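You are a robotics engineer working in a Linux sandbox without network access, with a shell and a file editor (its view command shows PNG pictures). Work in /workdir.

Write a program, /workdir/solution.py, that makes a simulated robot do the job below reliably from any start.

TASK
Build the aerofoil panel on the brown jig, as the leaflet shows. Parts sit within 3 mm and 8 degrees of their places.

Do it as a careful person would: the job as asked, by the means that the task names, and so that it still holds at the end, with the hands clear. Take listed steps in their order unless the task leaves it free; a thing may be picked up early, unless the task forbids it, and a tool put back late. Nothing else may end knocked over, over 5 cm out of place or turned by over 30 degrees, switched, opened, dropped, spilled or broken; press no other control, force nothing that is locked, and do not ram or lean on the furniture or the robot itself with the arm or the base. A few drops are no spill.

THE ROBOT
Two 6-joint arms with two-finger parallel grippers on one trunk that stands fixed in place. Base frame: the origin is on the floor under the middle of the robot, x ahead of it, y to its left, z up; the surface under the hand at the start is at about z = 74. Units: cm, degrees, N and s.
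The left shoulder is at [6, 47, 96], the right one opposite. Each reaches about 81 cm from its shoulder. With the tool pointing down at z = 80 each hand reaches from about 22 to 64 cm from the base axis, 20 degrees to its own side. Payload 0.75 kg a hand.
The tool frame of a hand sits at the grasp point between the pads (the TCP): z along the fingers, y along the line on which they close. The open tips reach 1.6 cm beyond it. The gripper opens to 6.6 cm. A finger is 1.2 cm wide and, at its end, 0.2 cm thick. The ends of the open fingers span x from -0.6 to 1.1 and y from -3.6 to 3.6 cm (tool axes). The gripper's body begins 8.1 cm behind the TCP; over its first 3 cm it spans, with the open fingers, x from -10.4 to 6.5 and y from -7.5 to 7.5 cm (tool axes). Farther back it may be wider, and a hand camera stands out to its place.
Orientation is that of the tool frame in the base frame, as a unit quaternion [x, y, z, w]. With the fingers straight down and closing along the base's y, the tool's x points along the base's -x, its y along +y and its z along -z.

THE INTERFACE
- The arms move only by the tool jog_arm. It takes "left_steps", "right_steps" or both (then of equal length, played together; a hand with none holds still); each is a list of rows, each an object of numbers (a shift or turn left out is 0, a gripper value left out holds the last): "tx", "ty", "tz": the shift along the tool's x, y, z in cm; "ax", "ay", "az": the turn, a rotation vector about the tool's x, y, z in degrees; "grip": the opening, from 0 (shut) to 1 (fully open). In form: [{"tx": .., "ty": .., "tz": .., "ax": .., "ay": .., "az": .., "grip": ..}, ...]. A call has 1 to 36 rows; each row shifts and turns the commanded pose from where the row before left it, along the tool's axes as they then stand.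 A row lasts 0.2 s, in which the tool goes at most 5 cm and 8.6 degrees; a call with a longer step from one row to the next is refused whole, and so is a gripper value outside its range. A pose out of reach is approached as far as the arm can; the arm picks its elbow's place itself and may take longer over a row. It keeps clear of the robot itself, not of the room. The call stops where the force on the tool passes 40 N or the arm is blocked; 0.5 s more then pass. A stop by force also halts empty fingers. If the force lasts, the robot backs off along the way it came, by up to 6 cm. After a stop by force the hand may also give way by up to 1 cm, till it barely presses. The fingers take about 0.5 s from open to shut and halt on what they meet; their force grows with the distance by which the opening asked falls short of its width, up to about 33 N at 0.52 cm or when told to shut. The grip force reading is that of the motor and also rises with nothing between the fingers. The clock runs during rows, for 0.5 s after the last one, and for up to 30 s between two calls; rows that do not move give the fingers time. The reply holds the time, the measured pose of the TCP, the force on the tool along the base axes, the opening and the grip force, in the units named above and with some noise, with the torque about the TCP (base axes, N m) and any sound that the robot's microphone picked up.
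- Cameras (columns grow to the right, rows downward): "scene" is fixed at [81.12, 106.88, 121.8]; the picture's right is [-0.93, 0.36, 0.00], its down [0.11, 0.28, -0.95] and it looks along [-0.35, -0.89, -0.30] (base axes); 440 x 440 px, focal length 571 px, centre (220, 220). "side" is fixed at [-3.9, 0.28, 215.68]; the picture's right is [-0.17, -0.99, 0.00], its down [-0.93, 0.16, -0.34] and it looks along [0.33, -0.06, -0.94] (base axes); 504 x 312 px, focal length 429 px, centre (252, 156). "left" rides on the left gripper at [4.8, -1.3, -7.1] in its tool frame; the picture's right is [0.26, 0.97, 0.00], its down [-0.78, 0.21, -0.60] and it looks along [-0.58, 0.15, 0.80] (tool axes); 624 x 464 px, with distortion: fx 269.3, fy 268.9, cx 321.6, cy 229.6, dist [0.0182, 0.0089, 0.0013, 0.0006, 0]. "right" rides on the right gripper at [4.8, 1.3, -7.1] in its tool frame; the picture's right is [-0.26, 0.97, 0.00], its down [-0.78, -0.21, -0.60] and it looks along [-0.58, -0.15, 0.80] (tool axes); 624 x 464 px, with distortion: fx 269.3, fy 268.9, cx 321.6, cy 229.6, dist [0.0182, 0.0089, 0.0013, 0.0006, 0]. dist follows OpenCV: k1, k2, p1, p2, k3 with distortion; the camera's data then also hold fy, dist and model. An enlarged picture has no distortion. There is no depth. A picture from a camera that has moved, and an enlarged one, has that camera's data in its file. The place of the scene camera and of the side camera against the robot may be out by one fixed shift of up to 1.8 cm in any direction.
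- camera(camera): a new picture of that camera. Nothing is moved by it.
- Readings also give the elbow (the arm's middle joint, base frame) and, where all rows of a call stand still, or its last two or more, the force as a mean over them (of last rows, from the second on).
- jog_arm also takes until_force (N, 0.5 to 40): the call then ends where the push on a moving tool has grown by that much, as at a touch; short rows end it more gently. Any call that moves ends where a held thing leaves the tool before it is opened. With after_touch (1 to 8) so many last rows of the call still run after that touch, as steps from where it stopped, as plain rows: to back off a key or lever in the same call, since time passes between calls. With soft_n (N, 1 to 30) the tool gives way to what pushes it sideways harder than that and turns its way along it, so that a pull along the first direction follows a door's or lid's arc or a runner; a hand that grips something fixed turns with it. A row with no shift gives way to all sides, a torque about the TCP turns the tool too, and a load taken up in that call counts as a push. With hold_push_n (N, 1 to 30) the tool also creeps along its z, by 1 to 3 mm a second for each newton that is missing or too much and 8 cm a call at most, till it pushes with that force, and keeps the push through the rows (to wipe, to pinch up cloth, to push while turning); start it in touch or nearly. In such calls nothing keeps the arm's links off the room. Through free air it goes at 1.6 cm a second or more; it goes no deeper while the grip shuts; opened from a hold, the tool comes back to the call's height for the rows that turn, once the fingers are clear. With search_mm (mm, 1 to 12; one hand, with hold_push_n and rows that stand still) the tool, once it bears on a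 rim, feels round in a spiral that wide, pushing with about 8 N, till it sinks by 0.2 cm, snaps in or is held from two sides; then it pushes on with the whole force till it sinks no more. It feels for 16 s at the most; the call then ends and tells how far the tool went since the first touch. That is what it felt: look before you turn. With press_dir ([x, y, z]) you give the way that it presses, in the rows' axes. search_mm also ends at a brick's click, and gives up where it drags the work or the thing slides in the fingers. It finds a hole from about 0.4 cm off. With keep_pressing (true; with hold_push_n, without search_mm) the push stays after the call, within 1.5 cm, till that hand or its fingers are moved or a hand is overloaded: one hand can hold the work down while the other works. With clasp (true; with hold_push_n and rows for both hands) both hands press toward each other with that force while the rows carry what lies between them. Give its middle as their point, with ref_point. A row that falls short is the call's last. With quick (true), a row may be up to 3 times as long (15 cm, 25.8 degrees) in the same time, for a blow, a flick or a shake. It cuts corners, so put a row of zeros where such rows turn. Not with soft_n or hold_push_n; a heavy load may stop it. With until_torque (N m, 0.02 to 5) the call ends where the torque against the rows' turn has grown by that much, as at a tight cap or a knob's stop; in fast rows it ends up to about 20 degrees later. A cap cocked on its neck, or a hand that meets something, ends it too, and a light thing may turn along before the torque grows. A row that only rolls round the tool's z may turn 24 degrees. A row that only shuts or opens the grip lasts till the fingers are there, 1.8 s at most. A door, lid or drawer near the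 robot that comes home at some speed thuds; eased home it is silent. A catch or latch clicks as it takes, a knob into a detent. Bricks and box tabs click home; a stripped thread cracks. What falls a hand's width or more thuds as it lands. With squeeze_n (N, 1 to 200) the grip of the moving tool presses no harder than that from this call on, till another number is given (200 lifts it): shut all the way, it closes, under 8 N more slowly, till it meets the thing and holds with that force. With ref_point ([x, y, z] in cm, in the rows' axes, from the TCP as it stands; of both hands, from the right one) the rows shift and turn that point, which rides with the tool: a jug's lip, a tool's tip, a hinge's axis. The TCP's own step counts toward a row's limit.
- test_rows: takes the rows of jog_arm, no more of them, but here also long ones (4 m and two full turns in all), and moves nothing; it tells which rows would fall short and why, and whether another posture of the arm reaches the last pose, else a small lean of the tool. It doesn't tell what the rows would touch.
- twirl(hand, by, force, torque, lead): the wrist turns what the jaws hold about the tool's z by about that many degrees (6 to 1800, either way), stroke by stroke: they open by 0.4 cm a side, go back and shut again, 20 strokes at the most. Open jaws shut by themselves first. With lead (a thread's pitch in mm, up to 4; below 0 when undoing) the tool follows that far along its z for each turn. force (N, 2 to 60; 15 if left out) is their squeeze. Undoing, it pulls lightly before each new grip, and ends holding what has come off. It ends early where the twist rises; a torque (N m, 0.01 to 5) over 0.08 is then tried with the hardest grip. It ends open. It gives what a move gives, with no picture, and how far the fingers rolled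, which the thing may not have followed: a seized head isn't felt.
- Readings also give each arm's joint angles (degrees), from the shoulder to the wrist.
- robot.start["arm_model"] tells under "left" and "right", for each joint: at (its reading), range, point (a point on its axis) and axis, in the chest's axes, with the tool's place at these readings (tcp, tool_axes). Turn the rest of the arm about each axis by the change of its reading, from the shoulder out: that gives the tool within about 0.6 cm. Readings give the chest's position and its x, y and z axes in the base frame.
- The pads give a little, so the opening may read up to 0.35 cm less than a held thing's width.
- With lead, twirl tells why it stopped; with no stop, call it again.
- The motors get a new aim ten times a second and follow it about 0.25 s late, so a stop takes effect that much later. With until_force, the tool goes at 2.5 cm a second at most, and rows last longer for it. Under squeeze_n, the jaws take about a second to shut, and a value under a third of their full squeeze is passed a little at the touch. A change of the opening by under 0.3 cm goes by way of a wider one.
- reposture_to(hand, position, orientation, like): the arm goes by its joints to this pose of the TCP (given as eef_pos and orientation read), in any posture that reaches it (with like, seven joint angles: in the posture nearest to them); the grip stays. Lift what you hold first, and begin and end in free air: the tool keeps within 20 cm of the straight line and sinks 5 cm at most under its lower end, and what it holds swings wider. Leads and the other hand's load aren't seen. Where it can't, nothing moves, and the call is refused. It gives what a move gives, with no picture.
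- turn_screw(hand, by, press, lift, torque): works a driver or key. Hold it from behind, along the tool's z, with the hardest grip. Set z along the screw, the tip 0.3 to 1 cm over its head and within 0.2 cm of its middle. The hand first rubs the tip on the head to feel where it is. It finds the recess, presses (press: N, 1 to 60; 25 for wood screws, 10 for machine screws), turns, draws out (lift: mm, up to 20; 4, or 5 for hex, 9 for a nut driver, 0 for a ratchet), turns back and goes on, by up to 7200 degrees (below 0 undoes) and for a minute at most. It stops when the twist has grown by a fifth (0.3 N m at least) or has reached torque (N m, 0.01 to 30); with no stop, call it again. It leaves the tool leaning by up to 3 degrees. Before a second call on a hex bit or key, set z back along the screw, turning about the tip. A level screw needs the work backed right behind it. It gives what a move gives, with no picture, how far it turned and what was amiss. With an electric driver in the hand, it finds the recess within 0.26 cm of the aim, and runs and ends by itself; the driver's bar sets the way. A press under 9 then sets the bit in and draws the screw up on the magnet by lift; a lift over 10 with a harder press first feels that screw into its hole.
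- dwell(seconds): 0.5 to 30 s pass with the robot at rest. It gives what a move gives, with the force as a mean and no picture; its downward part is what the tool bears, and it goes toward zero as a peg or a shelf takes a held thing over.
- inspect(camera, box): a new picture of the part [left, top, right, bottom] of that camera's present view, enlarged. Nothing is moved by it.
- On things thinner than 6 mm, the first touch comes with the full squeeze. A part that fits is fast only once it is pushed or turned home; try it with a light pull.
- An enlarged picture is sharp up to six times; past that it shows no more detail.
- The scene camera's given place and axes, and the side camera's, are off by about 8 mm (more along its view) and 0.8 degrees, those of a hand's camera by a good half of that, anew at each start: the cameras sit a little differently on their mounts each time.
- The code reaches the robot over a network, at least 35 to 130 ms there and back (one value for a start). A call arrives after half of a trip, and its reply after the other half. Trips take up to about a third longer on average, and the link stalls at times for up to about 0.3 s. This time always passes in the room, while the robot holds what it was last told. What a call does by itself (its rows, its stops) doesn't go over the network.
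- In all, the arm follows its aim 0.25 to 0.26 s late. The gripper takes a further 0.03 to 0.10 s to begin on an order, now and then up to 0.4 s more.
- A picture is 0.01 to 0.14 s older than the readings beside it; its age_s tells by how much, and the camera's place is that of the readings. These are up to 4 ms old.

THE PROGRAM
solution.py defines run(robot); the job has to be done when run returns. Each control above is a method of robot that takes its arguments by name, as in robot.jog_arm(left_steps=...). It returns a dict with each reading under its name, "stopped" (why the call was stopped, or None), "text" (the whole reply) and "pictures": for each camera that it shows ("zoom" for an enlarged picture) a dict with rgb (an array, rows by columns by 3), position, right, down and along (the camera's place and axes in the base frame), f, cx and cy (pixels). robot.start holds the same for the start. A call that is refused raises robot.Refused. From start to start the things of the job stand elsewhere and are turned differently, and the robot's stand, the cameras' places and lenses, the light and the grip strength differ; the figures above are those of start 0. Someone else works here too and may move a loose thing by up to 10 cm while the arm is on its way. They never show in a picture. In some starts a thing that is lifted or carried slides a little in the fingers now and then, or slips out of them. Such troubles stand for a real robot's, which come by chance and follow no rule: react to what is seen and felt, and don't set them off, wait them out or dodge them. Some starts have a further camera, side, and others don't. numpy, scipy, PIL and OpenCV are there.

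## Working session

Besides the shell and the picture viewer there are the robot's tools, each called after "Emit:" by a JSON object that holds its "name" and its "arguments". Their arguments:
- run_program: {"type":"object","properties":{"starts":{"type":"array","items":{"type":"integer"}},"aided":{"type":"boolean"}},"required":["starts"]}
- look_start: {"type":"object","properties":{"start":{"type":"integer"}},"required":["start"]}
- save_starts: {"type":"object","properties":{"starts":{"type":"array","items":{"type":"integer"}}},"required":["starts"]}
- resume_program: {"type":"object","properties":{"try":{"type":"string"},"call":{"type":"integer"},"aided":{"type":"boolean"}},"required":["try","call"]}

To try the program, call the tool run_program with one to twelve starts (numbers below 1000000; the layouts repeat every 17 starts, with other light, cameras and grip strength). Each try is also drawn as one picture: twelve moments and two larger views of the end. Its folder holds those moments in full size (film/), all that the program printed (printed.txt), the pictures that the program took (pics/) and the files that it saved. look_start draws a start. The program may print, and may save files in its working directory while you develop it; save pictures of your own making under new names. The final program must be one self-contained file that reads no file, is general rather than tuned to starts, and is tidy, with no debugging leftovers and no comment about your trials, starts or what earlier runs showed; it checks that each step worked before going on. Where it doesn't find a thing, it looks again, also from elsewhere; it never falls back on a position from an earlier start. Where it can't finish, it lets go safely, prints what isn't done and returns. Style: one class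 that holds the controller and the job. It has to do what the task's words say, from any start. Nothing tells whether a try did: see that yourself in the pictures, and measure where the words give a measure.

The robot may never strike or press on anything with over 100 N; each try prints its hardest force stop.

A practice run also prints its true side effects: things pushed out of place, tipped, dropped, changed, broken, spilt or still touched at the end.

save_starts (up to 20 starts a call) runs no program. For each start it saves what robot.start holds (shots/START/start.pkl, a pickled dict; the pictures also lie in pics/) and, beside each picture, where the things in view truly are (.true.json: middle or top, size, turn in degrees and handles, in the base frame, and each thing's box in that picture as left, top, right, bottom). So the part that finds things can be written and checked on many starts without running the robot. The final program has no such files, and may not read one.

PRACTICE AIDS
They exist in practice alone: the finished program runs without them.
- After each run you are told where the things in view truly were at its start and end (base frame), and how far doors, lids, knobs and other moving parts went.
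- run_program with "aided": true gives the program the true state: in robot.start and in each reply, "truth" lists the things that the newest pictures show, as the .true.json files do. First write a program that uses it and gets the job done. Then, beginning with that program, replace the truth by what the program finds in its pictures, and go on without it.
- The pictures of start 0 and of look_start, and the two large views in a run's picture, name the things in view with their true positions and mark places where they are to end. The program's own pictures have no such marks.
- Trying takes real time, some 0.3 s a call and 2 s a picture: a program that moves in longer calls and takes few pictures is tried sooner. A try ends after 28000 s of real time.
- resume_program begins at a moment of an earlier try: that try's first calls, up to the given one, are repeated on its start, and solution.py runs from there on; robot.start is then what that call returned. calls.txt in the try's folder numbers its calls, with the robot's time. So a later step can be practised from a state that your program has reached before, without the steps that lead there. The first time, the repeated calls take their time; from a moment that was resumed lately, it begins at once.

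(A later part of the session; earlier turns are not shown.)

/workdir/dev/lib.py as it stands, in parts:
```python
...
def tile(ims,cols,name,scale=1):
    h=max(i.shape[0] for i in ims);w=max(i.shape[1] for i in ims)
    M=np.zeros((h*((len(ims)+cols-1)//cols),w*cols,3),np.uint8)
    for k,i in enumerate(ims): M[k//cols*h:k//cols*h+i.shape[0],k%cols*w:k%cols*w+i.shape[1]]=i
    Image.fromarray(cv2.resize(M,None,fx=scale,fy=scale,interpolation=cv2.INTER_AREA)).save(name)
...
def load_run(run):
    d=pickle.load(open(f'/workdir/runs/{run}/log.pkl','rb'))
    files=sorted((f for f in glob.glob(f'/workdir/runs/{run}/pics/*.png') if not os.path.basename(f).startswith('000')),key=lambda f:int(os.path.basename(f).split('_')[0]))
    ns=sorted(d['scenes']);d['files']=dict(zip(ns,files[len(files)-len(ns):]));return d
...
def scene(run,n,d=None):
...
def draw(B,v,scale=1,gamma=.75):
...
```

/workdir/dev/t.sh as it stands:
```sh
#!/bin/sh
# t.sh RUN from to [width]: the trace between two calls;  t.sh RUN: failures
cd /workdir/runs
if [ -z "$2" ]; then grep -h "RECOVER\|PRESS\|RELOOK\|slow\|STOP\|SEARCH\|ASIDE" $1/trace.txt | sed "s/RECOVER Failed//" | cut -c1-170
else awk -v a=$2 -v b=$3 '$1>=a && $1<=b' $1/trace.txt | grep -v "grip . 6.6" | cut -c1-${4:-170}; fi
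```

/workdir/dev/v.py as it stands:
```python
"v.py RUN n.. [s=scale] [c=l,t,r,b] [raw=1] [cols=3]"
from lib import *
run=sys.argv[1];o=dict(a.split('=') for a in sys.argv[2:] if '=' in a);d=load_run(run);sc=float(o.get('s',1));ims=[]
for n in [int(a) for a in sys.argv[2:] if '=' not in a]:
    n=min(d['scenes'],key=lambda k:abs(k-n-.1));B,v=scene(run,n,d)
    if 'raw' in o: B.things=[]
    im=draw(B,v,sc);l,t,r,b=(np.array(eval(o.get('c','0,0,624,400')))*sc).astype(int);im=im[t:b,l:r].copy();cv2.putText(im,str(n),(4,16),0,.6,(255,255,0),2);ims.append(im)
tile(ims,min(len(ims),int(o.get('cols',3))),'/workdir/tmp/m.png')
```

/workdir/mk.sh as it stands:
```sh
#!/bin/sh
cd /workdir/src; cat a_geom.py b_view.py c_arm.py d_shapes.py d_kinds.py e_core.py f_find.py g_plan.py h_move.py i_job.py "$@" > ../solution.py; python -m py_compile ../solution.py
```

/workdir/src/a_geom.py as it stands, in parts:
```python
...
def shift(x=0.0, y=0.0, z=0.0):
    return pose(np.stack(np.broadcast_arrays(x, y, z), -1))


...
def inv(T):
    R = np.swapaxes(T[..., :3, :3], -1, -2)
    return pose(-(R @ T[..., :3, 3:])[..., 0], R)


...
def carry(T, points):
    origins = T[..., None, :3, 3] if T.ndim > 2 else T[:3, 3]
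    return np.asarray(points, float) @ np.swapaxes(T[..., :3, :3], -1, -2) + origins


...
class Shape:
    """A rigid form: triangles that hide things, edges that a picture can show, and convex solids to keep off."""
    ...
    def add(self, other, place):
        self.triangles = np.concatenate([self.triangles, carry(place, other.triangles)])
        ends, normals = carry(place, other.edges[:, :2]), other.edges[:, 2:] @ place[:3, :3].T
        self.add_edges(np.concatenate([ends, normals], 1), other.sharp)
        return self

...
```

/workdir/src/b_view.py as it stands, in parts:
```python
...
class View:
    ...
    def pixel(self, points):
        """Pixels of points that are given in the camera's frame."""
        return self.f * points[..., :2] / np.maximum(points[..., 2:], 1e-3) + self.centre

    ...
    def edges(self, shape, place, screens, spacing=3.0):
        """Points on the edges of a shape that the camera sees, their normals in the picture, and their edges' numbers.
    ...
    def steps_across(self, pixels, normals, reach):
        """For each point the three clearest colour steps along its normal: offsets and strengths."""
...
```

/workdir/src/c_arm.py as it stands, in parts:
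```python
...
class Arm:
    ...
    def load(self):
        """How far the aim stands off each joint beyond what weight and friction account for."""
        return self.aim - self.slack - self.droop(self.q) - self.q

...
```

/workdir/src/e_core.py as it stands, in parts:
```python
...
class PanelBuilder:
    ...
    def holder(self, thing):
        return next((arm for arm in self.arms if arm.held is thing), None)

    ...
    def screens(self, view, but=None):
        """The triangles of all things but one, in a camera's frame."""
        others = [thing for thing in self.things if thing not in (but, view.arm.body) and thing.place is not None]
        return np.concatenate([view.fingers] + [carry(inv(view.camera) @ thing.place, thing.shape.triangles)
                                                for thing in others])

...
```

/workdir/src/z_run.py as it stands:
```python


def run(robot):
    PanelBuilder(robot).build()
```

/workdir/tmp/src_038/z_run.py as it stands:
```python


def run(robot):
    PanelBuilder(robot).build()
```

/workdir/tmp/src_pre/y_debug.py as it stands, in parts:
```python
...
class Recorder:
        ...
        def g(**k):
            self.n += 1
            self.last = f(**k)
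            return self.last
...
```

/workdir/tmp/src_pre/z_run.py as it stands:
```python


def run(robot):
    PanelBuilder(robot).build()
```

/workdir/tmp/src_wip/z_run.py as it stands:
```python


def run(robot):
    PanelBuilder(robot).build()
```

Emit:
{"name": "run_program", "arguments": {"starts": [130,113,28,45,62,79]}}

```text
start 130: the program ran to its end; ended at 163 s after 104 calls; force stops 0; side effects: none; picture: runs/045_start130/film.png
truly, at the start (base frame, cm): plywood rib middle [48.0, 34.1, 76.3], turned -90.0 degrees; plywood rib middle [48.0, 31.5, 76.3], turned -90.0 degrees; end rib middle [48.0, 28.9, 76.3], turned -90.0 degrees; plywood rib middle [48.0, 26.3, 76.3], turned -90.0 degrees; plywood rib middle [48.0, 23.7, 76.3], turned -90.0 degrees; plywood rib middle [48.0, 21.1, 76.3], turned -90.0 degrees; end rib middle [48.0, 18.5, 76.3], turned -90.0 degrees; plywood rib middle [48.0, 15.9, 76.3], turned -90.0 degrees; spruce spar middle [25.5, -11.4, 74.4], turned -90.0 degrees; spruce spar middle [35.1, -8.0, 75.6], turned -90.0 degrees; carbon tube middle [32.2, -8.0, 75.6], turned -90.0 degrees; foam nose block middle [38.6, -53.1, 75.3], turned 3.0 degrees; foam nose block middle [69.1, -39.3, 75.3], turned 17.0 degrees; foam nose block middle [50.4, -52.1, 75.3], turned -120.0 degrees; foam nose block middle [44.1, -33.8, 75.3], turned 31.0 degrees; foam nose block middle [52.7, -35.0, 75.3], turned -104.0 degrees
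truly, at the end (base frame, cm): plywood rib middle [48.0, 34.1, 76.3], turned -90.0 degrees; plywood rib middle [48.0, 31.5, 76.3], turned -90.0 degrees; end rib middle [48.0, 28.9, 76.3], turned -90.0 degrees; plywood rib middle [48.0, 26.3, 76.3], turned -90.0 degrees; plywood rib middle [48.0, 23.7, 76.3], turned -90.0 degrees; plywood rib middle [48.0, 21.1, 76.3], turned -90.0 degrees; end rib middle [48.0, 18.5, 76.3], turned -90.0 degrees; plywood rib middle [48.0, 15.9, 76.3], turned -90.0 degrees; spruce spar middle [46.0, -8.0, 76.2], turned -90.0 degrees; spruce spar middle [35.1, -8.0, 75.6], turned -90.0 degrees; carbon tube middle [32.2, -8.0, 75.6], turned -90.0 degrees; foam nose block middle [38.6, -53.1, 75.3], turned 3.0 degrees; foam nose block middle [69.1, -39.3, 75.3], turned 17.0 degrees; foam nose block middle [50.4, -52.1, 75.3], turned -120.0 degrees; foam nose block middle [44.1, -33.8, 75.3], turned 31.0 degrees; foam nose block middle [52.7, -35.0, 75.3], turned -104.0 degrees
jig [49.4 -7.5]  s:57 0:45!! cpu 13 Not done: end rib (part 2), plywood rib (part 3), plywood rib (part 4)

start 113: the program ran to its end; ended at 172 s after 106 calls; force stops 0; side effects: none; picture: runs/045_start113/film.png
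truly, at the start (base frame, cm): plywood rib middle [48.0, 34.1, 76.3], turned -90.0 degrees; plywood rib middle [48.0, 31.5, 76.3], turned -90.0 degrees; end rib middle [48.0, 28.9, 76.3], turned -90.0 degrees; plywood rib middle [48.0, 26.3, 76.3], turned -90.0 degrees; plywood rib middle [48.0, 23.7, 76.3], turned -90.0 degrees; plywood rib middle [48.0, 21.1, 76.3], turned -90.0 degrees; end rib middle [48.0, 18.5, 76.3], turned -90.0 degrees; plywood rib middle [48.0, 15.9, 76.3], turned -90.0 degrees; spruce spar middle [25.5, -11.4, 74.4], turned -90.0 degrees; spruce spar middle [35.1, -8.0, 75.6], turned -90.0 degrees; carbon tube middle [32.2, -8.0, 75.6], turned -90.0 degrees; foam nose block middle [38.6, -53.1, 75.3], turned 3.0 degrees; foam nose block middle [69.1, -39.3, 75.3], turned 17.0 degrees; foam nose block middle [50.4, -52.1, 75.3], turned -120.0 degrees; foam nose block middle [44.1, -33.8, 75.3], turned 31.0 degrees; foam nose block middle [52.7, -35.0, 75.3], turned -104.0 degrees
truly, at the end (base frame, cm): plywood rib middle [48.0, 34.1, 76.3], turned -90.0 degrees; plywood rib middle [48.0, 31.5, 76.3], turned -90.0 degrees; end rib middle [48.0, 28.9, 76.3], turned -90.0 degrees; plywood rib middle [48.0, 26.3, 76.3], turned -90.0 degrees; plywood rib middle [48.0, 23.7, 76.3], turned -90.0 degrees; plywood rib middle [48.0, 21.1, 76.3], turned -90.0 degrees; end rib middle [48.0, 18.5, 76.3], turned -90.0 degrees; plywood rib middle [48.0, 15.9, 76.3], turned -90.0 degrees; spruce spar middle [46.0, -7.9, 76.2], turned -90.0 degrees; spruce spar middle [35.1, -8.0, 75.6], turned -90.0 degrees; carbon tube middle [32.2, -8.0, 75.6], turned -90.0 degrees; foam nose block middle [38.6, -53.1, 75.3], turned 3.0 degrees; foam nose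 block middle [69.1, -39.3, 75.3], turned 17.0 degrees; foam nose block middle [50.4, -52.1, 75.3], turned -120.0 degrees; foam nose block middle [44.1, -33.8, 75.3], turned 31.0 degrees; foam nose block middle [52.7, -35.0, 75.3], turned -104.0 degrees
jig [49.4 -7.5]  s:57 0:47!! cpu 14 Not done: end rib (part 2), plywood rib (part 3), plywood rib (part 4)

start 28: the program ran to its end; ended at 153 s after 98 calls; force stops 0; side effects: none; picture: runs/045_start28/film.png
truly, at the start (base frame, cm): plywood rib middle [48.0, 34.1, 76.3], turned -90.0 degrees; plywood rib middle [48.0, 31.5, 76.3], turned -90.0 degrees; end rib middle [48.0, 28.9, 76.3], turned -90.0 degrees; plywood rib middle [48.0, 26.3, 76.3], turned -90.0 degrees; plywood rib middle [48.0, 23.7, 76.3], turned -90.0 degrees; plywood rib middle [48.0, 21.1, 76.3], turned -90.0 degrees; end rib middle [48.0, 18.5, 76.3], turned -90.0 degrees; plywood rib middle [48.0, 15.9, 76.3], turned -90.0 degrees; spruce spar middle [25.5, -11.4, 74.4], turned -90.0 degrees; spruce spar middle [35.1, -8.0, 75.6], turned -90.0 degrees; carbon tube middle [32.2, -8.0, 75.6], turned -90.0 degrees; foam nose block middle [38.6, -53.0, 75.3], turned 3.0 degrees; foam nose block middle [69.1, -39.3, 75.3], turned 17.0 degrees; foam nose block middle [50.4, -52.1, 75.3], turned -120.0 degrees; foam nose block middle [44.1, -33.7, 75.3], turned 31.0 degrees; foam nose block middle [52.7, -34.9, 75.3], turned -104.0 degrees
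truly, at the end (base frame, cm): plywood rib middle [48.0, 34.1, 76.3], turned -90.0 degrees; plywood rib middle [48.0, 31.5, 76.3], turned -90.0 degrees; end rib middle [48.0, 28.9, 76.3], turned -90.0 degrees; plywood rib middle [48.0, 26.3, 76.3], turned -90.0 degrees; plywood rib middle [48.0, 23.7, 76.3], turned -90.0 degrees; plywood rib middle [48.0, 21.1, 76.3], turned -90.0 degrees; end rib middle [48.0, 18.5, 76.3], turned -90.0 degrees; plywood rib middle [48.0, 15.9, 76.3], turned -90.0 degrees; spruce spar middle [46.0, -8.0, 76.2], turned 90.0 degrees; spruce spar middle [35.1, -8.0, 75.6], turned -90.0 degrees; carbon tube middle [32.2, -8.0, 75.6], turned -90.0 degrees; foam nose block middle [38.6, -53.0, 75.3], turned 3.0 degrees; foam nose block middle [69.1, -39.3, 75.3], turned 17.0 degrees; foam nose block middle [50.4, -52.1, 75.3], turned -120.0 degrees; foam nose block middle [44.1, -33.7, 75.3], turned 31.0 degrees; foam nose block middle [52.7, -34.9, 75.3], turned -104.0 degrees
jig [49.5 -7.3]  s:57 cpu 12 Not done: end rib (part 2), plywood rib (part 3), plywood rib (part 4)

start 45: the program ran to its end; ended at 153 s after 96 calls; force stops 0; side effects: none; picture: runs/045_start45/film.png
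truly, at the start (base frame, cm): plywood rib middle [48.0, 34.1, 76.3], turned -90.0 degrees; plywood rib middle [48.0, 31.5, 76.3], turned -90.0 degrees; end rib middle [48.0, 28.9, 76.3], turned -90.0 degrees; plywood rib middle [48.0, 26.3, 76.3], turned -90.0 degrees; plywood rib middle [48.0, 23.7, 76.3], turned -90.0 degrees; plywood rib middle [48.0, 21.1, 76.3], turned -90.0 degrees; end rib middle [48.0, 18.5, 76.3], turned -90.0 degrees; plywood rib middle [48.0, 15.9, 76.3], turned -90.0 degrees; spruce spar middle [25.5, -11.4, 74.4], turned -90.0 degrees; spruce spar middle [35.1, -8.0, 75.6], turned -90.0 degrees; carbon tube middle [32.2, -8.0, 75.6], turned -90.0 degrees; foam nose block middle [38.6, -53.1, 75.3], turned 3.0 degrees; foam nose block middle [69.1, -39.3, 75.3], turned 17.0 degrees; foam nose block middle [50.4, -52.1, 75.3], turned -120.0 degrees; foam nose block middle [44.1, -33.8, 75.3], turned 31.0 degrees; foam nose block middle [52.7, -35.0, 75.3], turned -104.0 degrees
truly, at the end (base frame, cm): plywood rib middle [48.0, 34.1, 76.3], turned -90.0 degrees; plywood rib middle [48.0, 31.5, 76.3], turned -90.0 degrees; end rib middle [48.0, 28.9, 76.3], turned -90.0 degrees; plywood rib middle [48.0, 26.3, 76.3], turned -90.0 degrees; plywood rib middle [48.0, 23.7, 76.3], turned -90.0 degrees; plywood rib middle [48.0, 21.1, 76.3], turned -90.0 degrees; end rib middle [48.0, 18.5, 76.3], turned -90.0 degrees; plywood rib middle [48.0, 15.9, 76.3], turned -90.0 degrees; spruce spar middle [46.0, -8.0, 76.2], turned 90.0 degrees; spruce spar middle [35.1, -8.0, 75.6], turned -90.0 degrees; carbon tube middle [32.2, -8.0, 75.6], turned -90.0 degrees; foam nose block middle [38.6, -53.1, 75.3], turned 3.0 degrees; foam nose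 block middle [69.1, -39.3, 75.3], turned 17.0 degrees; foam nose block middle [50.4, -52.1, 75.3], turned -120.0 degrees; foam nose block middle [44.1, -33.8, 75.3], turned 31.0 degrees; foam nose block middle [52.7, -35.0, 75.3], turned -104.0 degrees
jig [49.4 -7.4]  s:57 cpu 12 Not done: end rib (part 2), plywood rib (part 3), plywood rib (part 4)

start 62: the program ran to its end; ended at 166 s after 106 calls; force stops 0; side effects: none; picture: runs/045_start62/film.png
truly, at the start (base frame, cm): plywood rib middle [48.0, 34.1, 76.3], turned -90.0 degrees; plywood rib middle [48.0, 31.5, 76.3], turned -90.0 degrees; end rib middle [48.0, 28.9, 76.3], turned -90.0 degrees; plywood rib middle [48.0, 26.3, 76.3], turned -90.0 degrees; plywood rib middle [48.0, 23.7, 76.3], turned -90.0 degrees; plywood rib middle [48.0, 21.1, 76.3], turned -90.0 degrees; end rib middle [48.0, 18.5, 76.3], turned -90.0 degrees; plywood rib middle [48.0, 15.9, 76.3], turned -90.0 degrees; spruce spar middle [25.5, -11.4, 74.4], turned -90.0 degrees; spruce spar middle [35.1, -8.0, 75.6], turned -90.0 degrees; carbon tube middle [32.2, -8.0, 75.6], turned -90.0 degrees; foam nose block middle [38.6, -53.1, 75.3], turned 3.0 degrees; foam nose block middle [69.1, -39.3, 75.3], turned 17.0 degrees; foam nose block middle [50.4, -52.1, 75.3], turned -120.0 degrees; foam nose block middle [44.1, -33.8, 75.3], turned 31.0 degrees; foam nose block middle [52.7, -35.0, 75.3], turned -104.0 degrees
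truly, at the end (base frame, cm): plywood rib middle [48.0, 34.1, 76.3], turned -90.0 degrees; plywood rib middle [48.0, 31.5, 76.3], turned -90.0 degrees; end rib middle [48.0, 28.9, 76.3], turned -90.0 degrees; plywood rib middle [48.0, 26.3, 76.3], turned -90.0 degrees; plywood rib middle [48.0, 23.7, 76.3], turned -90.0 degrees; plywood rib middle [48.0, 21.1, 76.3], turned -90.0 degrees; end rib middle [48.0, 18.5, 76.3], turned -90.0 degrees; plywood rib middle [48.0, 15.9, 76.3], turned -90.0 degrees; spruce spar middle [46.0, -8.1, 76.2], turned -90.0 degrees; spruce spar middle [35.1, -8.0, 75.6], turned -90.0 degrees; carbon tube middle [32.2, -8.0, 75.6], turned -90.0 degrees; foam nose block middle [38.6, -53.1, 75.3], turned 3.0 degrees; foam nose block middle [69.1, -39.3, 75.3], turned 17.0 degrees; foam nose block middle [50.4, -52.1, 75.3], turned -120.0 degrees; foam nose block middle [44.1, -33.8, 75.3], turned 31.0 degrees; foam nose block middle [52.7, -35.0, 75.3], turned -104.0 degrees
jig [49.4 -7.4]  s:57 0:47!! cpu 14 Not done: end rib (part 2), plywood rib (part 3), plywood rib (part 4)

start 79: the program ran to its end; ended at 152 s after 94 calls; force stops 0; side effects: none; picture: runs/045_start79/film.png
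truly, at the start (base frame, cm): plywood rib middle [48.0, 34.1, 76.3], turned -90.0 degrees; plywood rib middle [48.0, 31.5, 76.3], turned -90.0 degrees; end rib middle [48.0, 28.9, 76.3], turned -90.0 degrees; plywood rib middle [48.0, 26.3, 76.3], turned -90.0 degrees; plywood rib middle [48.0, 23.7, 76.3], turned -90.0 degrees; plywood rib middle [48.0, 21.1, 76.3], turned -90.0 degrees; end rib middle [48.0, 18.5, 76.3], turned -90.0 degrees; plywood rib middle [48.0, 15.9, 76.3], turned -90.0 degrees; spruce spar middle [25.5, -11.4, 74.4], turned -90.0 degrees; spruce spar middle [35.1, -8.0, 75.6], turned -90.0 degrees; carbon tube middle [32.2, -8.0, 75.6], turned -90.0 degrees; foam nose block middle [38.6, -53.1, 75.3], turned 3.0 degrees; foam nose block middle [69.1, -39.3, 75.3], turned 17.0 degrees; foam nose block middle [50.4, -52.1, 75.3], turned -120.0 degrees; foam nose block middle [44.1, -33.8, 75.3], turned 31.0 degrees; foam nose block middle [52.7, -35.0, 75.3], turned -104.0 degrees
truly, at the end (base frame, cm): plywood rib middle [48.0, 34.1, 76.3], turned -90.0 degrees; plywood rib middle [48.0, 31.5, 76.3], turned -90.0 degrees; end rib middle [48.0, 28.9, 76.3], turned -90.0 degrees; plywood rib middle [48.0, 26.3, 76.3], turned -90.0 degrees; plywood rib middle [48.0, 23.7, 76.3], turned -90.0 degrees; plywood rib middle [48.0, 21.1, 76.3], turned -90.0 degrees; end rib middle [48.0, 18.5, 76.3], turned -90.0 degrees; plywood rib middle [48.0, 15.9, 76.3], turned -90.0 degrees; spruce spar middle [46.0, -8.0, 76.2], turned 90.0 degrees; spruce spar middle [35.1, -8.0, 75.6], turned -90.0 degrees; carbon tube middle [32.2, -8.0, 75.6], turned -90.0 degrees; foam nose block middle [38.6, -53.1, 75.3], turned 3.0 degrees; foam nose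 block middle [69.1, -39.3, 75.3], turned 17.0 degrees; foam nose block middle [50.4, -52.1, 75.3], turned -120.0 degrees; foam nose block middle [44.1, -33.8, 75.3], turned 31.0 degrees; foam nose block middle [52.7, -35.0, 75.3], turned -104.0 degrees
jig [49.4 -7.5]  s:57 cpu 13 Not done: end rib (part 2), plywood rib (part 3), plywood rib (part 4)
```

```bash
cd /workdir; ./mk.sh z_run.py; for s in 130 113 62 28; do echo == $s; dev/t.sh 045_start$s 56 90 190 | grep "PICK\|STOP\|RECOVER\|DRAG\|again\|steady\|INSERT\|HAND" | head -16; done
```

```text
== 130
  57  PICK right tip[.0 4.6 -.3] z[.0 .0 -1.0] cam[-.0 1.0 .0]
  59   again 1.95 [.01 -.08 .07 -1.18 2.71 .06]
  61   steady 1 [.03 .09 -.05] [.1 -.2 -.2]
  62   STOP ["right hand out of reach, approached as far as the arm can: row 3 (row 3: the arm would meet the robot's body; short by 0.8 cm and 0.0 degrees)"]
  62  RECOVER Failed('the right arm did not finish a move: out of reach')
  63  RECOVER Failed('there is no way to bring the spruce spar to its place')
  66  PICK right tip[-.0 -4.6 -.3] z[.0 .0 -1.0] cam[-.0 1.0 .0]
  68   again 1.91 [.05 .02 -.06 .49 -5.35 .50]
  69   steady 0 [.03 -.06 .33] [-.1 -.1 .0]
  71   steady 1 [.03 -.08 -.05] [-.2 -.1 -.1]
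  74  INSERT right 
  81   steady 0 [.03 .08 .32] [-.0 -.0 .4]
  88   steady 5 [.04 .04 -.21] [-.1 -.0 -.0]
== 113
  57  PICK right tip[.0 4.6 -.3] z[.0 .0 -1.0] cam[-.0 -1.0 -.0]
  59   again 1.95 [.02 .02 -.01 -.02 -2.36 -.02]
  60   steady 0 [.11 -.01 .38] [.4 -.0 .1]
  61   STOP ["right hand out of reach, approached as far as the arm can: row 3 (row 3: the arm would meet the robot's body; short by 0.6 cm and 0.0 degrees)"]
  61  RECOVER Failed('the right arm did not finish a move: out of reach')
  62  RECOVER Failed('there is no way to bring the spruce spar to its place')
  65  PICK right tip[-.0 -4.6 -.3] z[.0 .0 -1.0] cam[-.0 1.0 .0]
  67   again 1.89 [.03 .04 -.08 .71 1.07 .78]
  68   steady 0 [.01 .03 .19] [.0 .0 -.0]
  70   steady 1 [-.04 .06 .05] [.1 .2 .3]
  73  INSERT right 
  82   steady 2 [.02 -.05 -.19] [.3 .1 -.1]
  90   steady 6 [-.04 -.09 -.12] [-.0 .4 -.1]
== 62
  57  PICK right tip[-.0 -4.6 -.3] z[.0 .0 -1.0] cam[-.0 -1.0 -.0]
  59   again 1.95 [.01 .06 .06 .77 -4.22 -.03]
  60   steady 0 [.19 .04 .30] [.2 .1 -.1]
  61   STOP ["right hand out of reach, approached as far as the arm can: row 2 (row 2: the arm would meet the robot's body; short by 0.6 cm and 0.0 degrees)"]
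  61  RECOVER Failed('the right arm did not finish a move: out of reach')
  62  RECOVER Failed('there is no way to bring the spruce spar to its place')
  65  PICK right tip[-.0 -4.6 -.3] z[.0 .0 -1.0] cam[-.0 1.0 .0]
  67   again 1.91 [-.01 .01 -.07 .54 2.88 .47]
  68   steady 0 [-.07 -.18 .06] [-.4 .1 -.5]
  70   steady 1 [-.04 .09 .06] [.2 .2 .3]
  73  INSERT right 
  82   steady 2 [-.06 .08 -.06] [-.0 -.1 .1]
  87   steady 3 [-.04 .00 .01] [-.1 .2 -.1]
== 28
  57  PICK right tip[.0 4.6 -.3] z[.0 .0 -1.0] cam[-.0 1.0 .0]
  59   again 1.95 [.09 -.03 -.03 -.87 2.96 -.23]
  60   steady 0 [.05 -.17 .27] [-.3 .3 -.4]
  62   steady 1 [-.01 -.08 -.06] [-.2 .1 -.1]
  65  INSERT right 
  74   steady 2 [-.07 -.09 -.18] [-.3 .1 -.1]
  81   steady 5 [-.01 -.02 .02] [-.0 .1 .1]
```

```bash
cd /workdir; dev/t.sh 043_start127 55 175 150 | grep -v "steady\|grip" | head -60; grep -n "def track" -A32 src/f_find.py; grep -n "def match" -A24 src/f_find.py
```

```text
  55  note foam block 1.84 [-2.17 -40.64 -1.85][-.1 -.1 74.2] True
  55  note pitot block 1.98 [-5.34 -27.09 -1.75][.1 -.4 125.7] True
  57  note foam block 2.02 [-2.02 -40.74 -1.81][-.1 -.1 74.0] True
  57  note foam block 1.88 [-19.96 -44.64 -1.77][.1 -.1 -102.3] True
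  57  note foam block 2.06 [-15.19 -23.05 -1.76][-.1 -.1 70.7] True
  57  note tray 1.90 [-15.60 -30.54 -1.88][-.0 -.0 84.0] True
  57  note spruce spar 1.83 [-20.21 -.03 -.23][-.4 -.0 .0] True
  57  note spruce spar 1.79 [-14.04 -.06 -.14][.0 -26.3 .1] True
  57  note carbon tube 1.71 [-17.12 -.06 -.22][.1 .0 .1] True
  57  === 0 spruce spar 0.0
  57  PICK right tip[.0 4.6 -.3] z[.0 .0 -1.0] cam[-.0 1.0 .0]
  59   track r ok [1.00 .98] [-.09 .02 -.08][.1 3.0 -.0] @ [-20.30 -.01 -.31][-.2 2.9 -.0]
  59   again 1.83 [-.09 .02 -.08 .15 2.99 -.02]
  67   track r ok [.99 .89] [-.00 -.00 .06][-.8 -.6 -.0] @ [-20.14 -.00 4.73][-.3 2.0 .1]
  67  INSERT right 
  67   DROP row 4 of 33
  68  RECOVER Failed('the spruce spar is no longer in the fingers')
  68  SEARCH spruce spar 2
 111  PICK right tip[-.0 -4.6 -.3] z[.0 .0 -1.0] cam[-.0 -1.0 -.0]
 114   track r ok [.99 .88] [-.05 .02 -.16][.3 .5 -.2] @ [-14.02 -.04 -.30][.3 -25.8 -.0]
 114   again 1.79 [-.05 .02 -.16 .28 .48 -.16]
 123   track r ok [.94 .82] [-.00 -.02 -.12][-.3 .3 -.0] @ [-13.85 .03 5.16][.4 -26.0 -.1]
 123  INSERT right 
 127   track l ok [.78 .50] [3.01 -.01 -.30][.5 .2 -.5] @ [-3.15 -3.26 5.03][.1 -.6 .2]
 127  HAND_OVER right tip[.0 13.8 -.0] z[-.0 -.5 -.9] cam[-.0 -.9 .5]
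 130   track r ok [.95 .84] [-.00 -.01 .04][.2 .9 -.3] @ [-16.72 2.35 17.22][-16.4 -.7 -3.4]
 132   track l ok [.75 .76] [-2.57 .05 -1.56][-.1 -.2 -.1] @ [-16.55 5.25 16.58][-16.1 -.6 -3.4]
 132  INSERT right 
 136   track l ok [.78 .51] [3.60 -.03 -.07][.3 -.8 -.4] @ [-3.14 -4.05 4.85][.3 -.1 -.0]
 136  HAND_OVER right tip[.0 13.8 -.0] z[-.0 -.5 -.9] cam[-.0 -.9 .5]
 139   track r ok [.88 .80] [-.00 -.01 .03][.1 .8 -.2] @ [-9.13 14.40 18.64][15.7 -34.0 -16.7]
 141   track l ok [.94 .80] [-3.08 -.10 -1.86][-1.0 -.1 -.6] @ [-8.40 17.67 19.96][16.1 -32.9 -16.4]
 141  INSERT right 
 145   track l ok [.80 .57] [-1.45 .03 -.02][.3 -.7 -.2] @ [-3.03 1.16 5.04][.8 -.3 -.1]
 145  HAND_OVER right tip[.0 13.8 -.0] z[-.0 -.5 -.9] cam[-.0 -.9 .5]
 148   track r ok [.89 .77] [.00 .00 .07][.2 .3 -.1] @ [-13.30 6.40 25.57][-6.3 -25.9 -36.9]
 150   track l ok [.88 .67] [.11 -.09 .16][-.8 .0 -.5] @ [-13.35 6.15 25.54][-6.1 -24.9 -36.9]
 158   track l ok [.79 .71] [1.06 .02 .62][.2 1.6 .1] @ [-14.28 5.36 25.66][-7.8 -25.1 -37.1]
 158  INSERT left 
 162   track r ok [.75 .72] [.04 .02 -.04][.1 -1.3 .3] @ [-3.38 .03 4.71][1.2 .0 -.2]
 165   track r ok [.71 .69] [.06 .01 -.05][-.0 -1.2 .2] @ [-3.19 -.07 2.75][-.2 .1 -.1]
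 169   cal l True 0.89 275 [-.03 -.05 -.12 .04 -.04 .06]
 169   track r ok [.72 .75] [-.00 .02 .01][.0 -1.3 .3] @ [-3.13 .04 1.60][.0 .2 .3]
42:    def track(self, views, thing, frame, leeways, guesses=()):
43-        """Finds a thing near its known place or else near other guesses; a long part also along its length.
44-
45-        Tells how clearly it shows, from 0 if not at all up to 2."""
46-        quality, share, place = self.match(views, thing, thing.place, frame, leeways)
47-        for guess in guesses if quality < 0.8 else ():
48-            other = self.match(views, thing, guess, frame, leeways)
49-            if other[0] + other[1] > quality + share + 0.1:
50-                quality, share, place = other
51-        if thing.kind.long and share > 0.3:
52-            by, gain = self.lengthwise(views, thing, place)
53-            if gain > 0.8 and abs(by) > 1:
54-                other = self.match(views, thing, place @ shift(y=by), frame, leeways[:1])
55-                if other[0] + 0.1 * (gain - 1) > quality:
56-                    quality, share, place = other
57-        if share < 0.5:
58-            return 0.0
59-        thing.place = place
60-        return quality + share
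61-
62-    def lengthwise(self, views, thing, place):
63-        """The shift along a long part that lays it where its edges show, and over how many more cm they then do."""
64-        stretched, votes = Shape().add(thing.shape, np.diag([1, 2, 1, 1])), np.zeros(177)
65-        for view in views:
66-            seen_at = inv(view.camera) @ place
67-            points, normals, _ = view.edges(stretched, seen_at, self.screens(view, thing), 2)
68-            if len(points):
69-                pixels, further = (view.pixel(carry(seen_at, points + [0, y, 0])) for y in (0, 0.4))
70-                offsets, strengths = view.steps_across(pixels, normals, 2)
71-                found = ((abs(offsets) < 1.3) & (strengths > 0.06)).any(1)
72-                bins = np.round(points[:, 1] / 0.4).astype(int) + 88
73-                say = np.minimum(np.linalg.norm(further - pixels, axis=1) / 3.2, 1) ** 3      # little if seen end on
74-                counts = np.maximum(np.bincount(bins, minlength=177), 1)
80:    def match(self, views, thing, expected, frame, leeways):
81-        """The quality, the share of edges found and the place of a thing that may be off an expected place, in a frame,
82-        by the first leeway, or, less likely, by a later one."""
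83-        frame = inv(expected) @ frame
84-        sights = [(view, inv(view.camera), self.screens(view, thing)) for view in views]
85-        outlines = [view.edges(thing.shape, to_camera @ expected, screens, 5) for view, to_camera, screens in sights]
86-        if min(len(outline[0]) for outline in outlines) < 6:
87-            return 0.0, 0.0, expected
88-
89-        def cost(places, sigmas):
90-            return 0.004 * ((log6(inv(expected @ frame) @ places @ frame) / sigmas) ** 2).sum(-1)
91-
92-        def score(places, sigmas):
93-            return np.mean([view.scores(outline, inv(view.camera) @ places, 1.5)
94-                            for view, outline in zip(views, outlines)], 0) - cost(places, sigmas)
95-
96-        def fitted(start, sigmas, handicap):
97-            place, spread, fits = expected, adjoint(frame) @ doubt(*sigmas) @ adjoint(frame).T, []
98-            for view, to_camera, screens in sights:
99-                fits.append(view.fit(thing.shape, to_camera @ place, spread, screens, (4, 3, 2), to_camera @ start))
100-                place = start = view.camera @ fits[-1].place
101-                spread = fits[-1].spread
102-            quality = np.mean([fit.quality for fit in fits]) - cost(place, sigmas) - handicap
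103-            return quality, np.mean([fit.share for fit in fits]), place
104-
```

```bash
cd /workdir; sed -n 74,79p src/f_find.py; sed -n 104,122p src/f_find.py; cd dev; python v.py 043_start127 126 127 135 136 cols=2
```

```text
                counts = np.maximum(np.bincount(bins, minlength=177), 1)
                votes += 0.4 * np.bincount(bins, say * (2 * found - 1), 177) / counts
        shifts = 0.4 * np.arange(-44, 45)
        gains = np.convolve(votes, np.ones(89), "valid") - 0.15 * abs(shifts)
        return shifts[gains.argmax()], gains.max() - gains[44]


        results = [fitted(expected, leeways[0], 0)]
        for k, sigmas in enumerate(np.array(leeways)):
            guesses = expected @ frame @ exp6(self.random.normal(size=(1500 + 3000 * k, 6)) * sigmas * 1.3) @ inv(frame)
            scores = score(guesses, sigmas)
            for _ in range(1 + 3 * k):
                off_best = log6(inv(guesses[scores.argmax()] @ frame) @ guesses @ frame)
                close = np.linalg.norm(off_best / leeways[0] * (sigmas > leeways[0]), axis=1) < 1.5
                steps = np.array(leeways[0]) / 2
                start, _ = self.climb(lambda places: score(places, sigmas), guesses[close], steps, 2, frame)
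                results.append(fitted(start, sigmas, 0.02 + 0.04 * k))
                scores[close] = -np.inf
        return max(results, key=lambda result: result[0])

    @staticmethod
    def contrast(views, masks, inside, outside, known=None):
        """A score for poses: how much more of the masks lies under some points than under others, where known."""
        images = [np.dstack([cv2.GaussianBlur((mask & (seen > 0)).astype(np.float32), (0, 0), 1.0), seen > 0])
                  for mask, seen in zip(masks, known or [view.free for view in views])]
```

View /workdir/tmp/m.png

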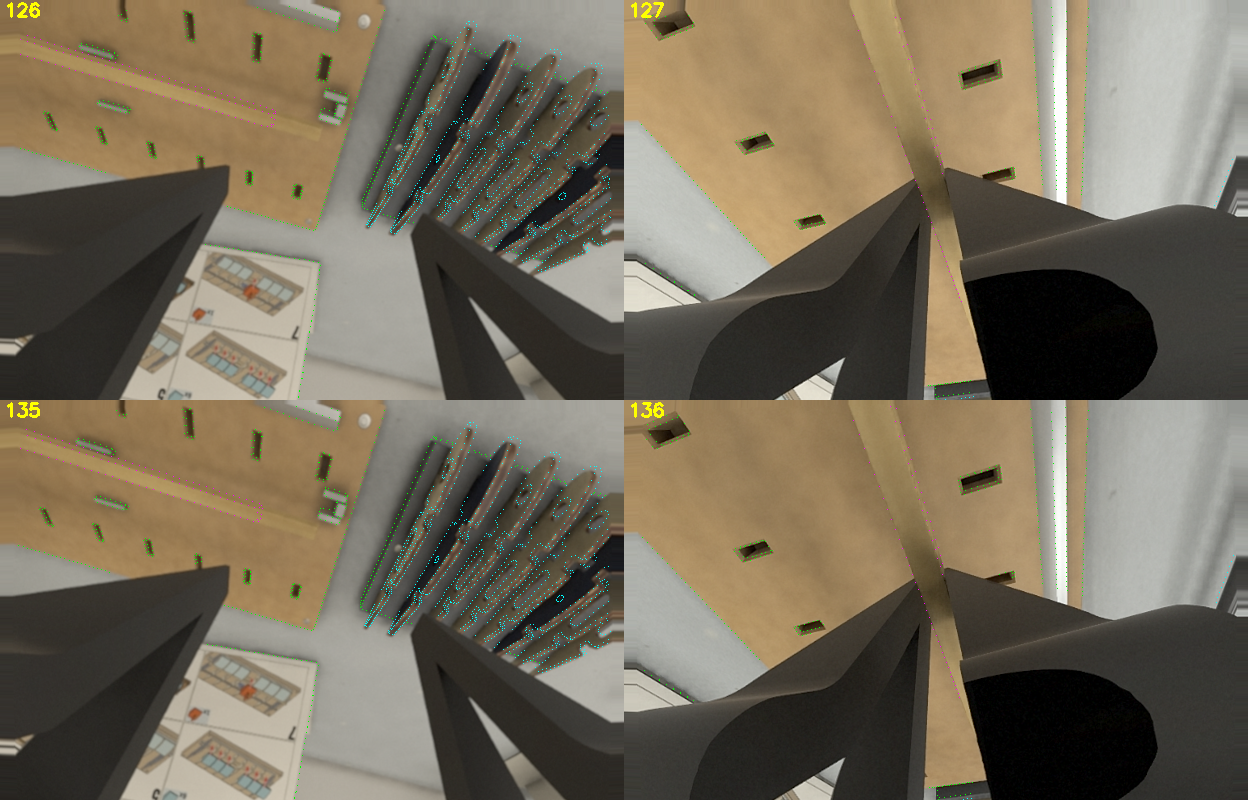

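```bash
cd /workdir; grep -n "def steps_across" -A22 src/b_view.py; sed -n 1,40p src/b_view.py; ls runs | grep -c . ; ls runs/04[0-3]*/log.pkl | wc -l;  ls runs/03*/log.pkl | wc -l
```

```text
105:    def steps_across(self, pixels, normals, reach):
106-        """For each point the three clearest colour steps along its normal: offsets and strengths."""
107-        offsets = np.arange(-reach - 1.5, reach + 1.6, 0.5)
108-        along = normals[:, ::-1] * [1, -1]
109-        line = pixels[:, None] + offsets[:, None] * normals[:, None]
110-        tone = sum(self.sample(self.tone, line + k * along[:, None]) for k in (-1.2, 0, 1.2)) / 3
111-        slope = tone[:, 2:] - tone[:, :-2]
112-        size = np.linalg.norm(slope, axis=2)
113-        slope = slope / cv2.blur(tone, (9, 1))[:, 1:-1]
114-        strength = np.linalg.norm(slope + 1.5 * (slope - slope.mean(2, keepdims=True)), axis=2)
115-        before, here, after = size[:, :-2], size[:, 1:-1], size[:, 2:]
116-        peaks = np.where((here >= before) & (here > after), strength[:, 1:-1], 0)
117-        exact = offsets[2:-2] + 0.25 * (before - after) / np.minimum(before - 2 * here + after, -1e-9)
118-        best = np.argsort(-peaks, axis=1)[:, :3]
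119-        return np.take_along_axis(exact, best, 1), np.take_along_axis(peaks, best, 1)
120-
121-    def fit(self, shape, expected, spread, screens, reaches=(4, 2), start=None):
122-        """Lays a shape's edges on those of the picture. Its place is in the camera's frame, its spread in its own.
123-
124-        The shape may also show a little stouter or slimmer than it is, and points of one edge count for less each.
125-        Gives the place, its covariance, and the share (plain and by rarity) and number of the points found."""
126-        prior = np.pad(np.linalg.inv(spread), (0, 1))
127-        prior[6, 6] = 0.025 ** -2


# ---------------------------------------------------------------- pictures

Fit = namedtuple("Fit", "place spread share quality count")


def grown(mask, size):
    return cv2.dilate(mask.astype(np.uint8), np.ones((size, size), np.uint8)) > 0


def closed(mask, size):
    """A mask with its gaps filled; ~closed(~mask) is one without its specks."""
    return ~grown(~grown(mask, size), size)


class View:
    """One picture without distortion. Its camera's place in the room and what screens the view are set by its taker."""

    maps = {}

    def __init__(self, picture):
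        self.f, self.centre = float(picture["f"]), np.array([picture["cx"], picture["cy"]]) - 0.5
        axes = np.c_[picture["right"], picture["down"], picture["along"]]
        self.camera = pose(picture["position"], Rotation.from_matrix(axes).as_matrix())
        self.rgb = picture["rgb"].astype(np.float32)
        self.height, self.width = self.rgb.shape[:2]
        self.valid = np.ones((self.height, self.width), np.uint8)
        if "dist" in picture:
            key = (self.f, picture["fy"], *self.centre, *picture["dist"])
            if key not in View.maps:
                K = np.array([[self.f, 0, self.centre[0]], [0, picture["fy"], self.centre[1]], [0, 0, 1]])
                ideal = K.copy()
                ideal[1, 1] = self.f
                View.maps[key] = cv2.initUndistortRectifyMap(
                    K, np.array(picture["dist"], float), None, ideal, (self.width, self.height), cv2.CV_32FC1)
            self.rgb = cv2.remap(self.rgb, *View.maps[key], cv2.INTER_CUBIC, borderMode=cv2.BORDER_REPLICATE).clip(0)
            self.valid = cv2.remap(self.valid, *View.maps[key], cv2.INTER_NEAREST)
        self.valid = cv2.erode(self.valid, np.ones((7, 7), np.uint8), borderValue=0)
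        self.tone = cv2.GaussianBlur(self.rgb, (0, 0), 0.6) + 25.0
156
15
44
```

```bash
cd /workdir/dev; cat > n2.py <<'E'
from lib import *
import os,pickle
out=[]
for r in sorted(glob.glob('/workdir/runs/0[34]*/log.pkl')):
    run=r.split('/')[-2]
    try: d=load_run(run)
    except Exception as e: continue
    ns=sorted(d['scenes'])
    if len(ns)!=len(d['files']): continue
    for a,b in zip(ns,ns[1:]):
        sa,sb=d['scenes'][a],d['scenes'][b]
        held=[t for t in sb['things'] if t[3]]
        if b==a+1 and sa['arm']!=sb['arm'] and held and held[0][0] in('spruce spar','carbon tube') and sb['hold'] is not None:
            T=inv(sb['jig'])@held[0][1]
            if abs(T[0,3])<4.5 and T[2,3]<8: out.append((run,a,b,held[0][0],sum(t[2] for t in sb['things']),T[:3,3]))
print(len(out))
pickle.dump(out,open('/workdir/tmp/pairs.pkl','wb'))
low=[o for o in out if o[4]==0];print(len(low),len({o[0] for o in low}))
for o in out:
    if abs(o[5][1])>.9: print(o)
E
python n2.py
```

```text
673
281 60
('031_start103', 73, 74, 'spruce spar', 0, array([-2.75, -4.78,  4.96]))
('031_start104', 71, 72, 'spruce spar', 0, array([-3.28, -3.99,  5.06]))
('032_start111', 75, 76, 'spruce spar', 0, array([-3.16, -5.96,  5.1 ]))
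('037_start1024', 738, 739, 'carbon tube', 18, array([2.93, 1.44, 3.37]))
('037_start1039', 68, 69, 'spruce spar', 0, array([-3.33,  0.99,  5.15]))
('037_start1039', 72, 73, 'spruce spar', 0, array([-3.32, -1.48,  4.99]))
('038_start117', 71, 72, 'spruce spar', 0, array([-3.21,  0.92,  5.4 ]))
('043_start127', 126, 127, 'spruce spar', 0, array([-3.15, -3.26,  5.03]))
('043_start127', 135, 136, 'spruce spar', 0, array([-3.14, -4.05,  4.85]))
('043_start127', 144, 145, 'spruce spar', 0, array([-3.03,  1.16,  5.04]))
```

```bash
cd /workdir/dev; cat > n3.py <<'E'
from lib import *
import pickle
P=pickle.load(open('/workdir/tmp/pairs.pkl','rb'))
data=[];cur=None;cnt={}
for run,a,b,name,k,p in P:
    key=(run,k);cnt[key]=cnt.get(key,0)+1
    if cnt[key]>(3 if k==0 else 1) and abs(p[1])<.9: continue
    if cur!=run: d=load_run(run);cur=run
    B,va=scene(run,a,d);th=[t for t in B.things if B.holder(t)][0];sa=B.screens(va,th)
    B,vb=scene(run,b,d);th=[t for t in B.things if B.holder(t)][0];sb=B.screens(vb,th)
    place=th.place
    if abs(p[1])>2.5: place=shift(y=-p[1]-.25)@place
    st=Shape().add(th.shape,np.diag([1,2,1,1]));vs=[]
    for view,scr in((va,sa),(vb,sb)):
        seen_at=inv(view.camera)@place
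        points,normals,_=view.edges(st,seen_at,scr,2)
        if len(points):
            pixels,further=(view.pixel(carry(seen_at,points+[0,y,0])) for y in (0,.4))
            o,s=view.steps_across(pixels,normals,2)
            s=np.where(abs(o)<1.3,s,0).max(1)
            vs.append((points,np.linalg.norm(further-pixels,axis=1),s))
    data.append((run,a,name,k,p,vs,np.sign((place[:3,1])[1])))
pickle.dump(data,open('/workdir/tmp/len.pkl','wb'));print(len(data))
E
time python n3.py
cat > n4.py <<'E'
import pickle,numpy as np
D=pickle.load(open('/workdir/tmp/len.pkl','rb'))
def lw(vs,f,off=0):
    votes=np.zeros(177)
    for pts,step,s in vs:
        bins=np.round((pts[:,1]-off)/.4).astype(int)+88;ok=(bins>=0)&(bins<177)
        say=np.minimum(step/3.2,1)**3;c=np.maximum(np.bincount(bins[ok],minlength=177),1)
        votes+=.4*np.bincount(bins[ok],(say*f(s))[ok],177)/c
    sh=.4*np.arange(-44,45);g=np.convolve(votes,np.ones(89),'valid')-.15*abs(sh)
    return sh[g.argmax()],g.max()-g[44]
if __name__=='__main__':
  for nm,f in (('now',lambda s:2*(s>.06)-1),('.045',lambda s:2*(s>.045)-1),('.035',lambda s:2*(s>.035)-1),('soft',lambda s:np.clip((s-.045)/.03,-1,1)),('soft2',lambda s:np.clip((s-.05)/.04,-1,1))):
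    for grp,sel in(('low',[x for x in D if x[3]==0]),('up',[x for x in D if x[3]>0])):
        r=np.array([lw(x[5],f) for x in sel]);fp=(r[:,1]>.8)&(abs(r[:,0])>1)
        line=f'{nm:6s}{grp} n{len(sel)} fp {fp.sum()} '+str(sorted({x[0][:3]+x[0][9:] for x,b in zip(sel,fp) if b}))+' hit'
        for off in(-5,-2.4,2.4,5):
            r=np.array([lw(x[5],f,off) for x in sel]);line+=f' {((r[:,1]>.8)&(abs(r[:,0]+off)<.9)).mean():.2f}'
        print(line)
E
python n4.py
```

```text
260
now   low n180 fp 7 ['031103', '032111', '0371006', '0371039', '038117', '043127'] hit 0.93 0.90 0.88 0.92
now   up n80 fp 0 [] hit 0.95 0.97 0.97 0.96
.045  low n180 fp 5 ['031103', '032111', '0371039', '038117', '043127'] hit 0.93 0.92 0.91 0.94
.045  up n80 fp 0 [] hit 0.95 0.97 0.99 0.95
.035  low n180 fp 4 ['031103', '032111', '038117', '043127'] hit 0.88 0.88 0.88 0.88
.035  up n80 fp 0 [] hit 0.93 0.96 0.96 0.96
soft  low n180 fp 3 ['031103', '032111', '043127'] hit 0.94 0.92 0.91 0.93
soft  up n80 fp 0 [] hit 0.96 0.96 0.97 0.96
soft2 low n180 fp 3 ['031103', '032111', '043127'] hit 0.93 0.91 0.91 0.93
soft2 up n80 fp 0 [] hit 0.96 0.95 0.97 0.97
real	0m47.755s
user	0m48.799s
sys	0m0.819s
```

```bash
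cd /workdir/dev; cat > n5.py <<'E'
from n4 import *
f=lambda s:np.clip((s-.045)/.03,-1,1)
for x in D:
    if x[3]==0:
        by,g=lw(x[5],f)
        if g>.45:
            print(x[0],x[1],x[4].round(1),f'by {by:.1f} gain {g:.2f}')
            pts,step,s=x[5][0];y=pts[:,1]*x[6]*np.sign(np.mean(pts[:,1]*x[6]))
            print('   ',' '.join(f'{a}:{100*np.mean(s[(y>=a)&(y<a+1)]):.0f}' for a in range(8,25) if ((y>=a)&(y<a+1)).any()))
E
python n5.py; python - <<'E'
from lib import *
ims=[]
for run,n in(('031_start103',73),('032_start111',75),('037_start1039',68),('031_start104',71)):
    B,v=scene(run,n);im=draw(B,v);cv2.putText(im,run,(5,20),0,.6,(255,255,0),2);ims.append(im)
tile(ims,2,'/workdir/tmp/m.png')
E
```

```text
031_start103 73 [-2.7 -4.8  5. ] by 4.8 gain 3.64
    8:11 9:12 10:11 11:10 12:10 13:1 14:0 15:1 16:1 17:2 18:1 19:1 20:2 21:4 22:4 23:3 24:5
032_start111 75 [-3.2 -6.   5.1] by 6.0 gain 4.01
    8:8 9:8 10:8 11:6 12:1 13:1 14:1 15:1 16:1 17:2 18:2 19:1 20:1 21:2 22:4 23:3 24:7
037_start1006 69 [-3.1  0.9  5.1] by -1.2 gain 0.55
    8:11 9:10 10:7 11:6 12:7 13:7 14:8 15:7 16:7 17:2 18:1 19:2 20:6 21:5 22:4 23:7 24:4
037_start1039 68 [-3.3  1.   5.1] by 1.2 gain 0.75
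    8:12 9:13 10:12 11:11 12:11 13:10 14:10 15:7 16:4 17:1 18:1 19:1 20:2 21:5 22:2 23:11 24:4
038_start117 71 [-3.2  0.9  5.4] by 1.6 gain 0.73
    8:11 9:12 10:11 11:11 12:11 13:10 14:10 15:9 16:4 17:2 18:1 19:1 20:3 21:5 22:3 23:6 24:5
043_start127 144 [-3.   1.2  5. ] by -1.6 gain 1.11
    8:9 9:8 10:8 11:8 12:6 13:5 14:6 15:6 16:2 17:1 18:1 19:1 20:4 21:4 22:2 23:3 24:3
```

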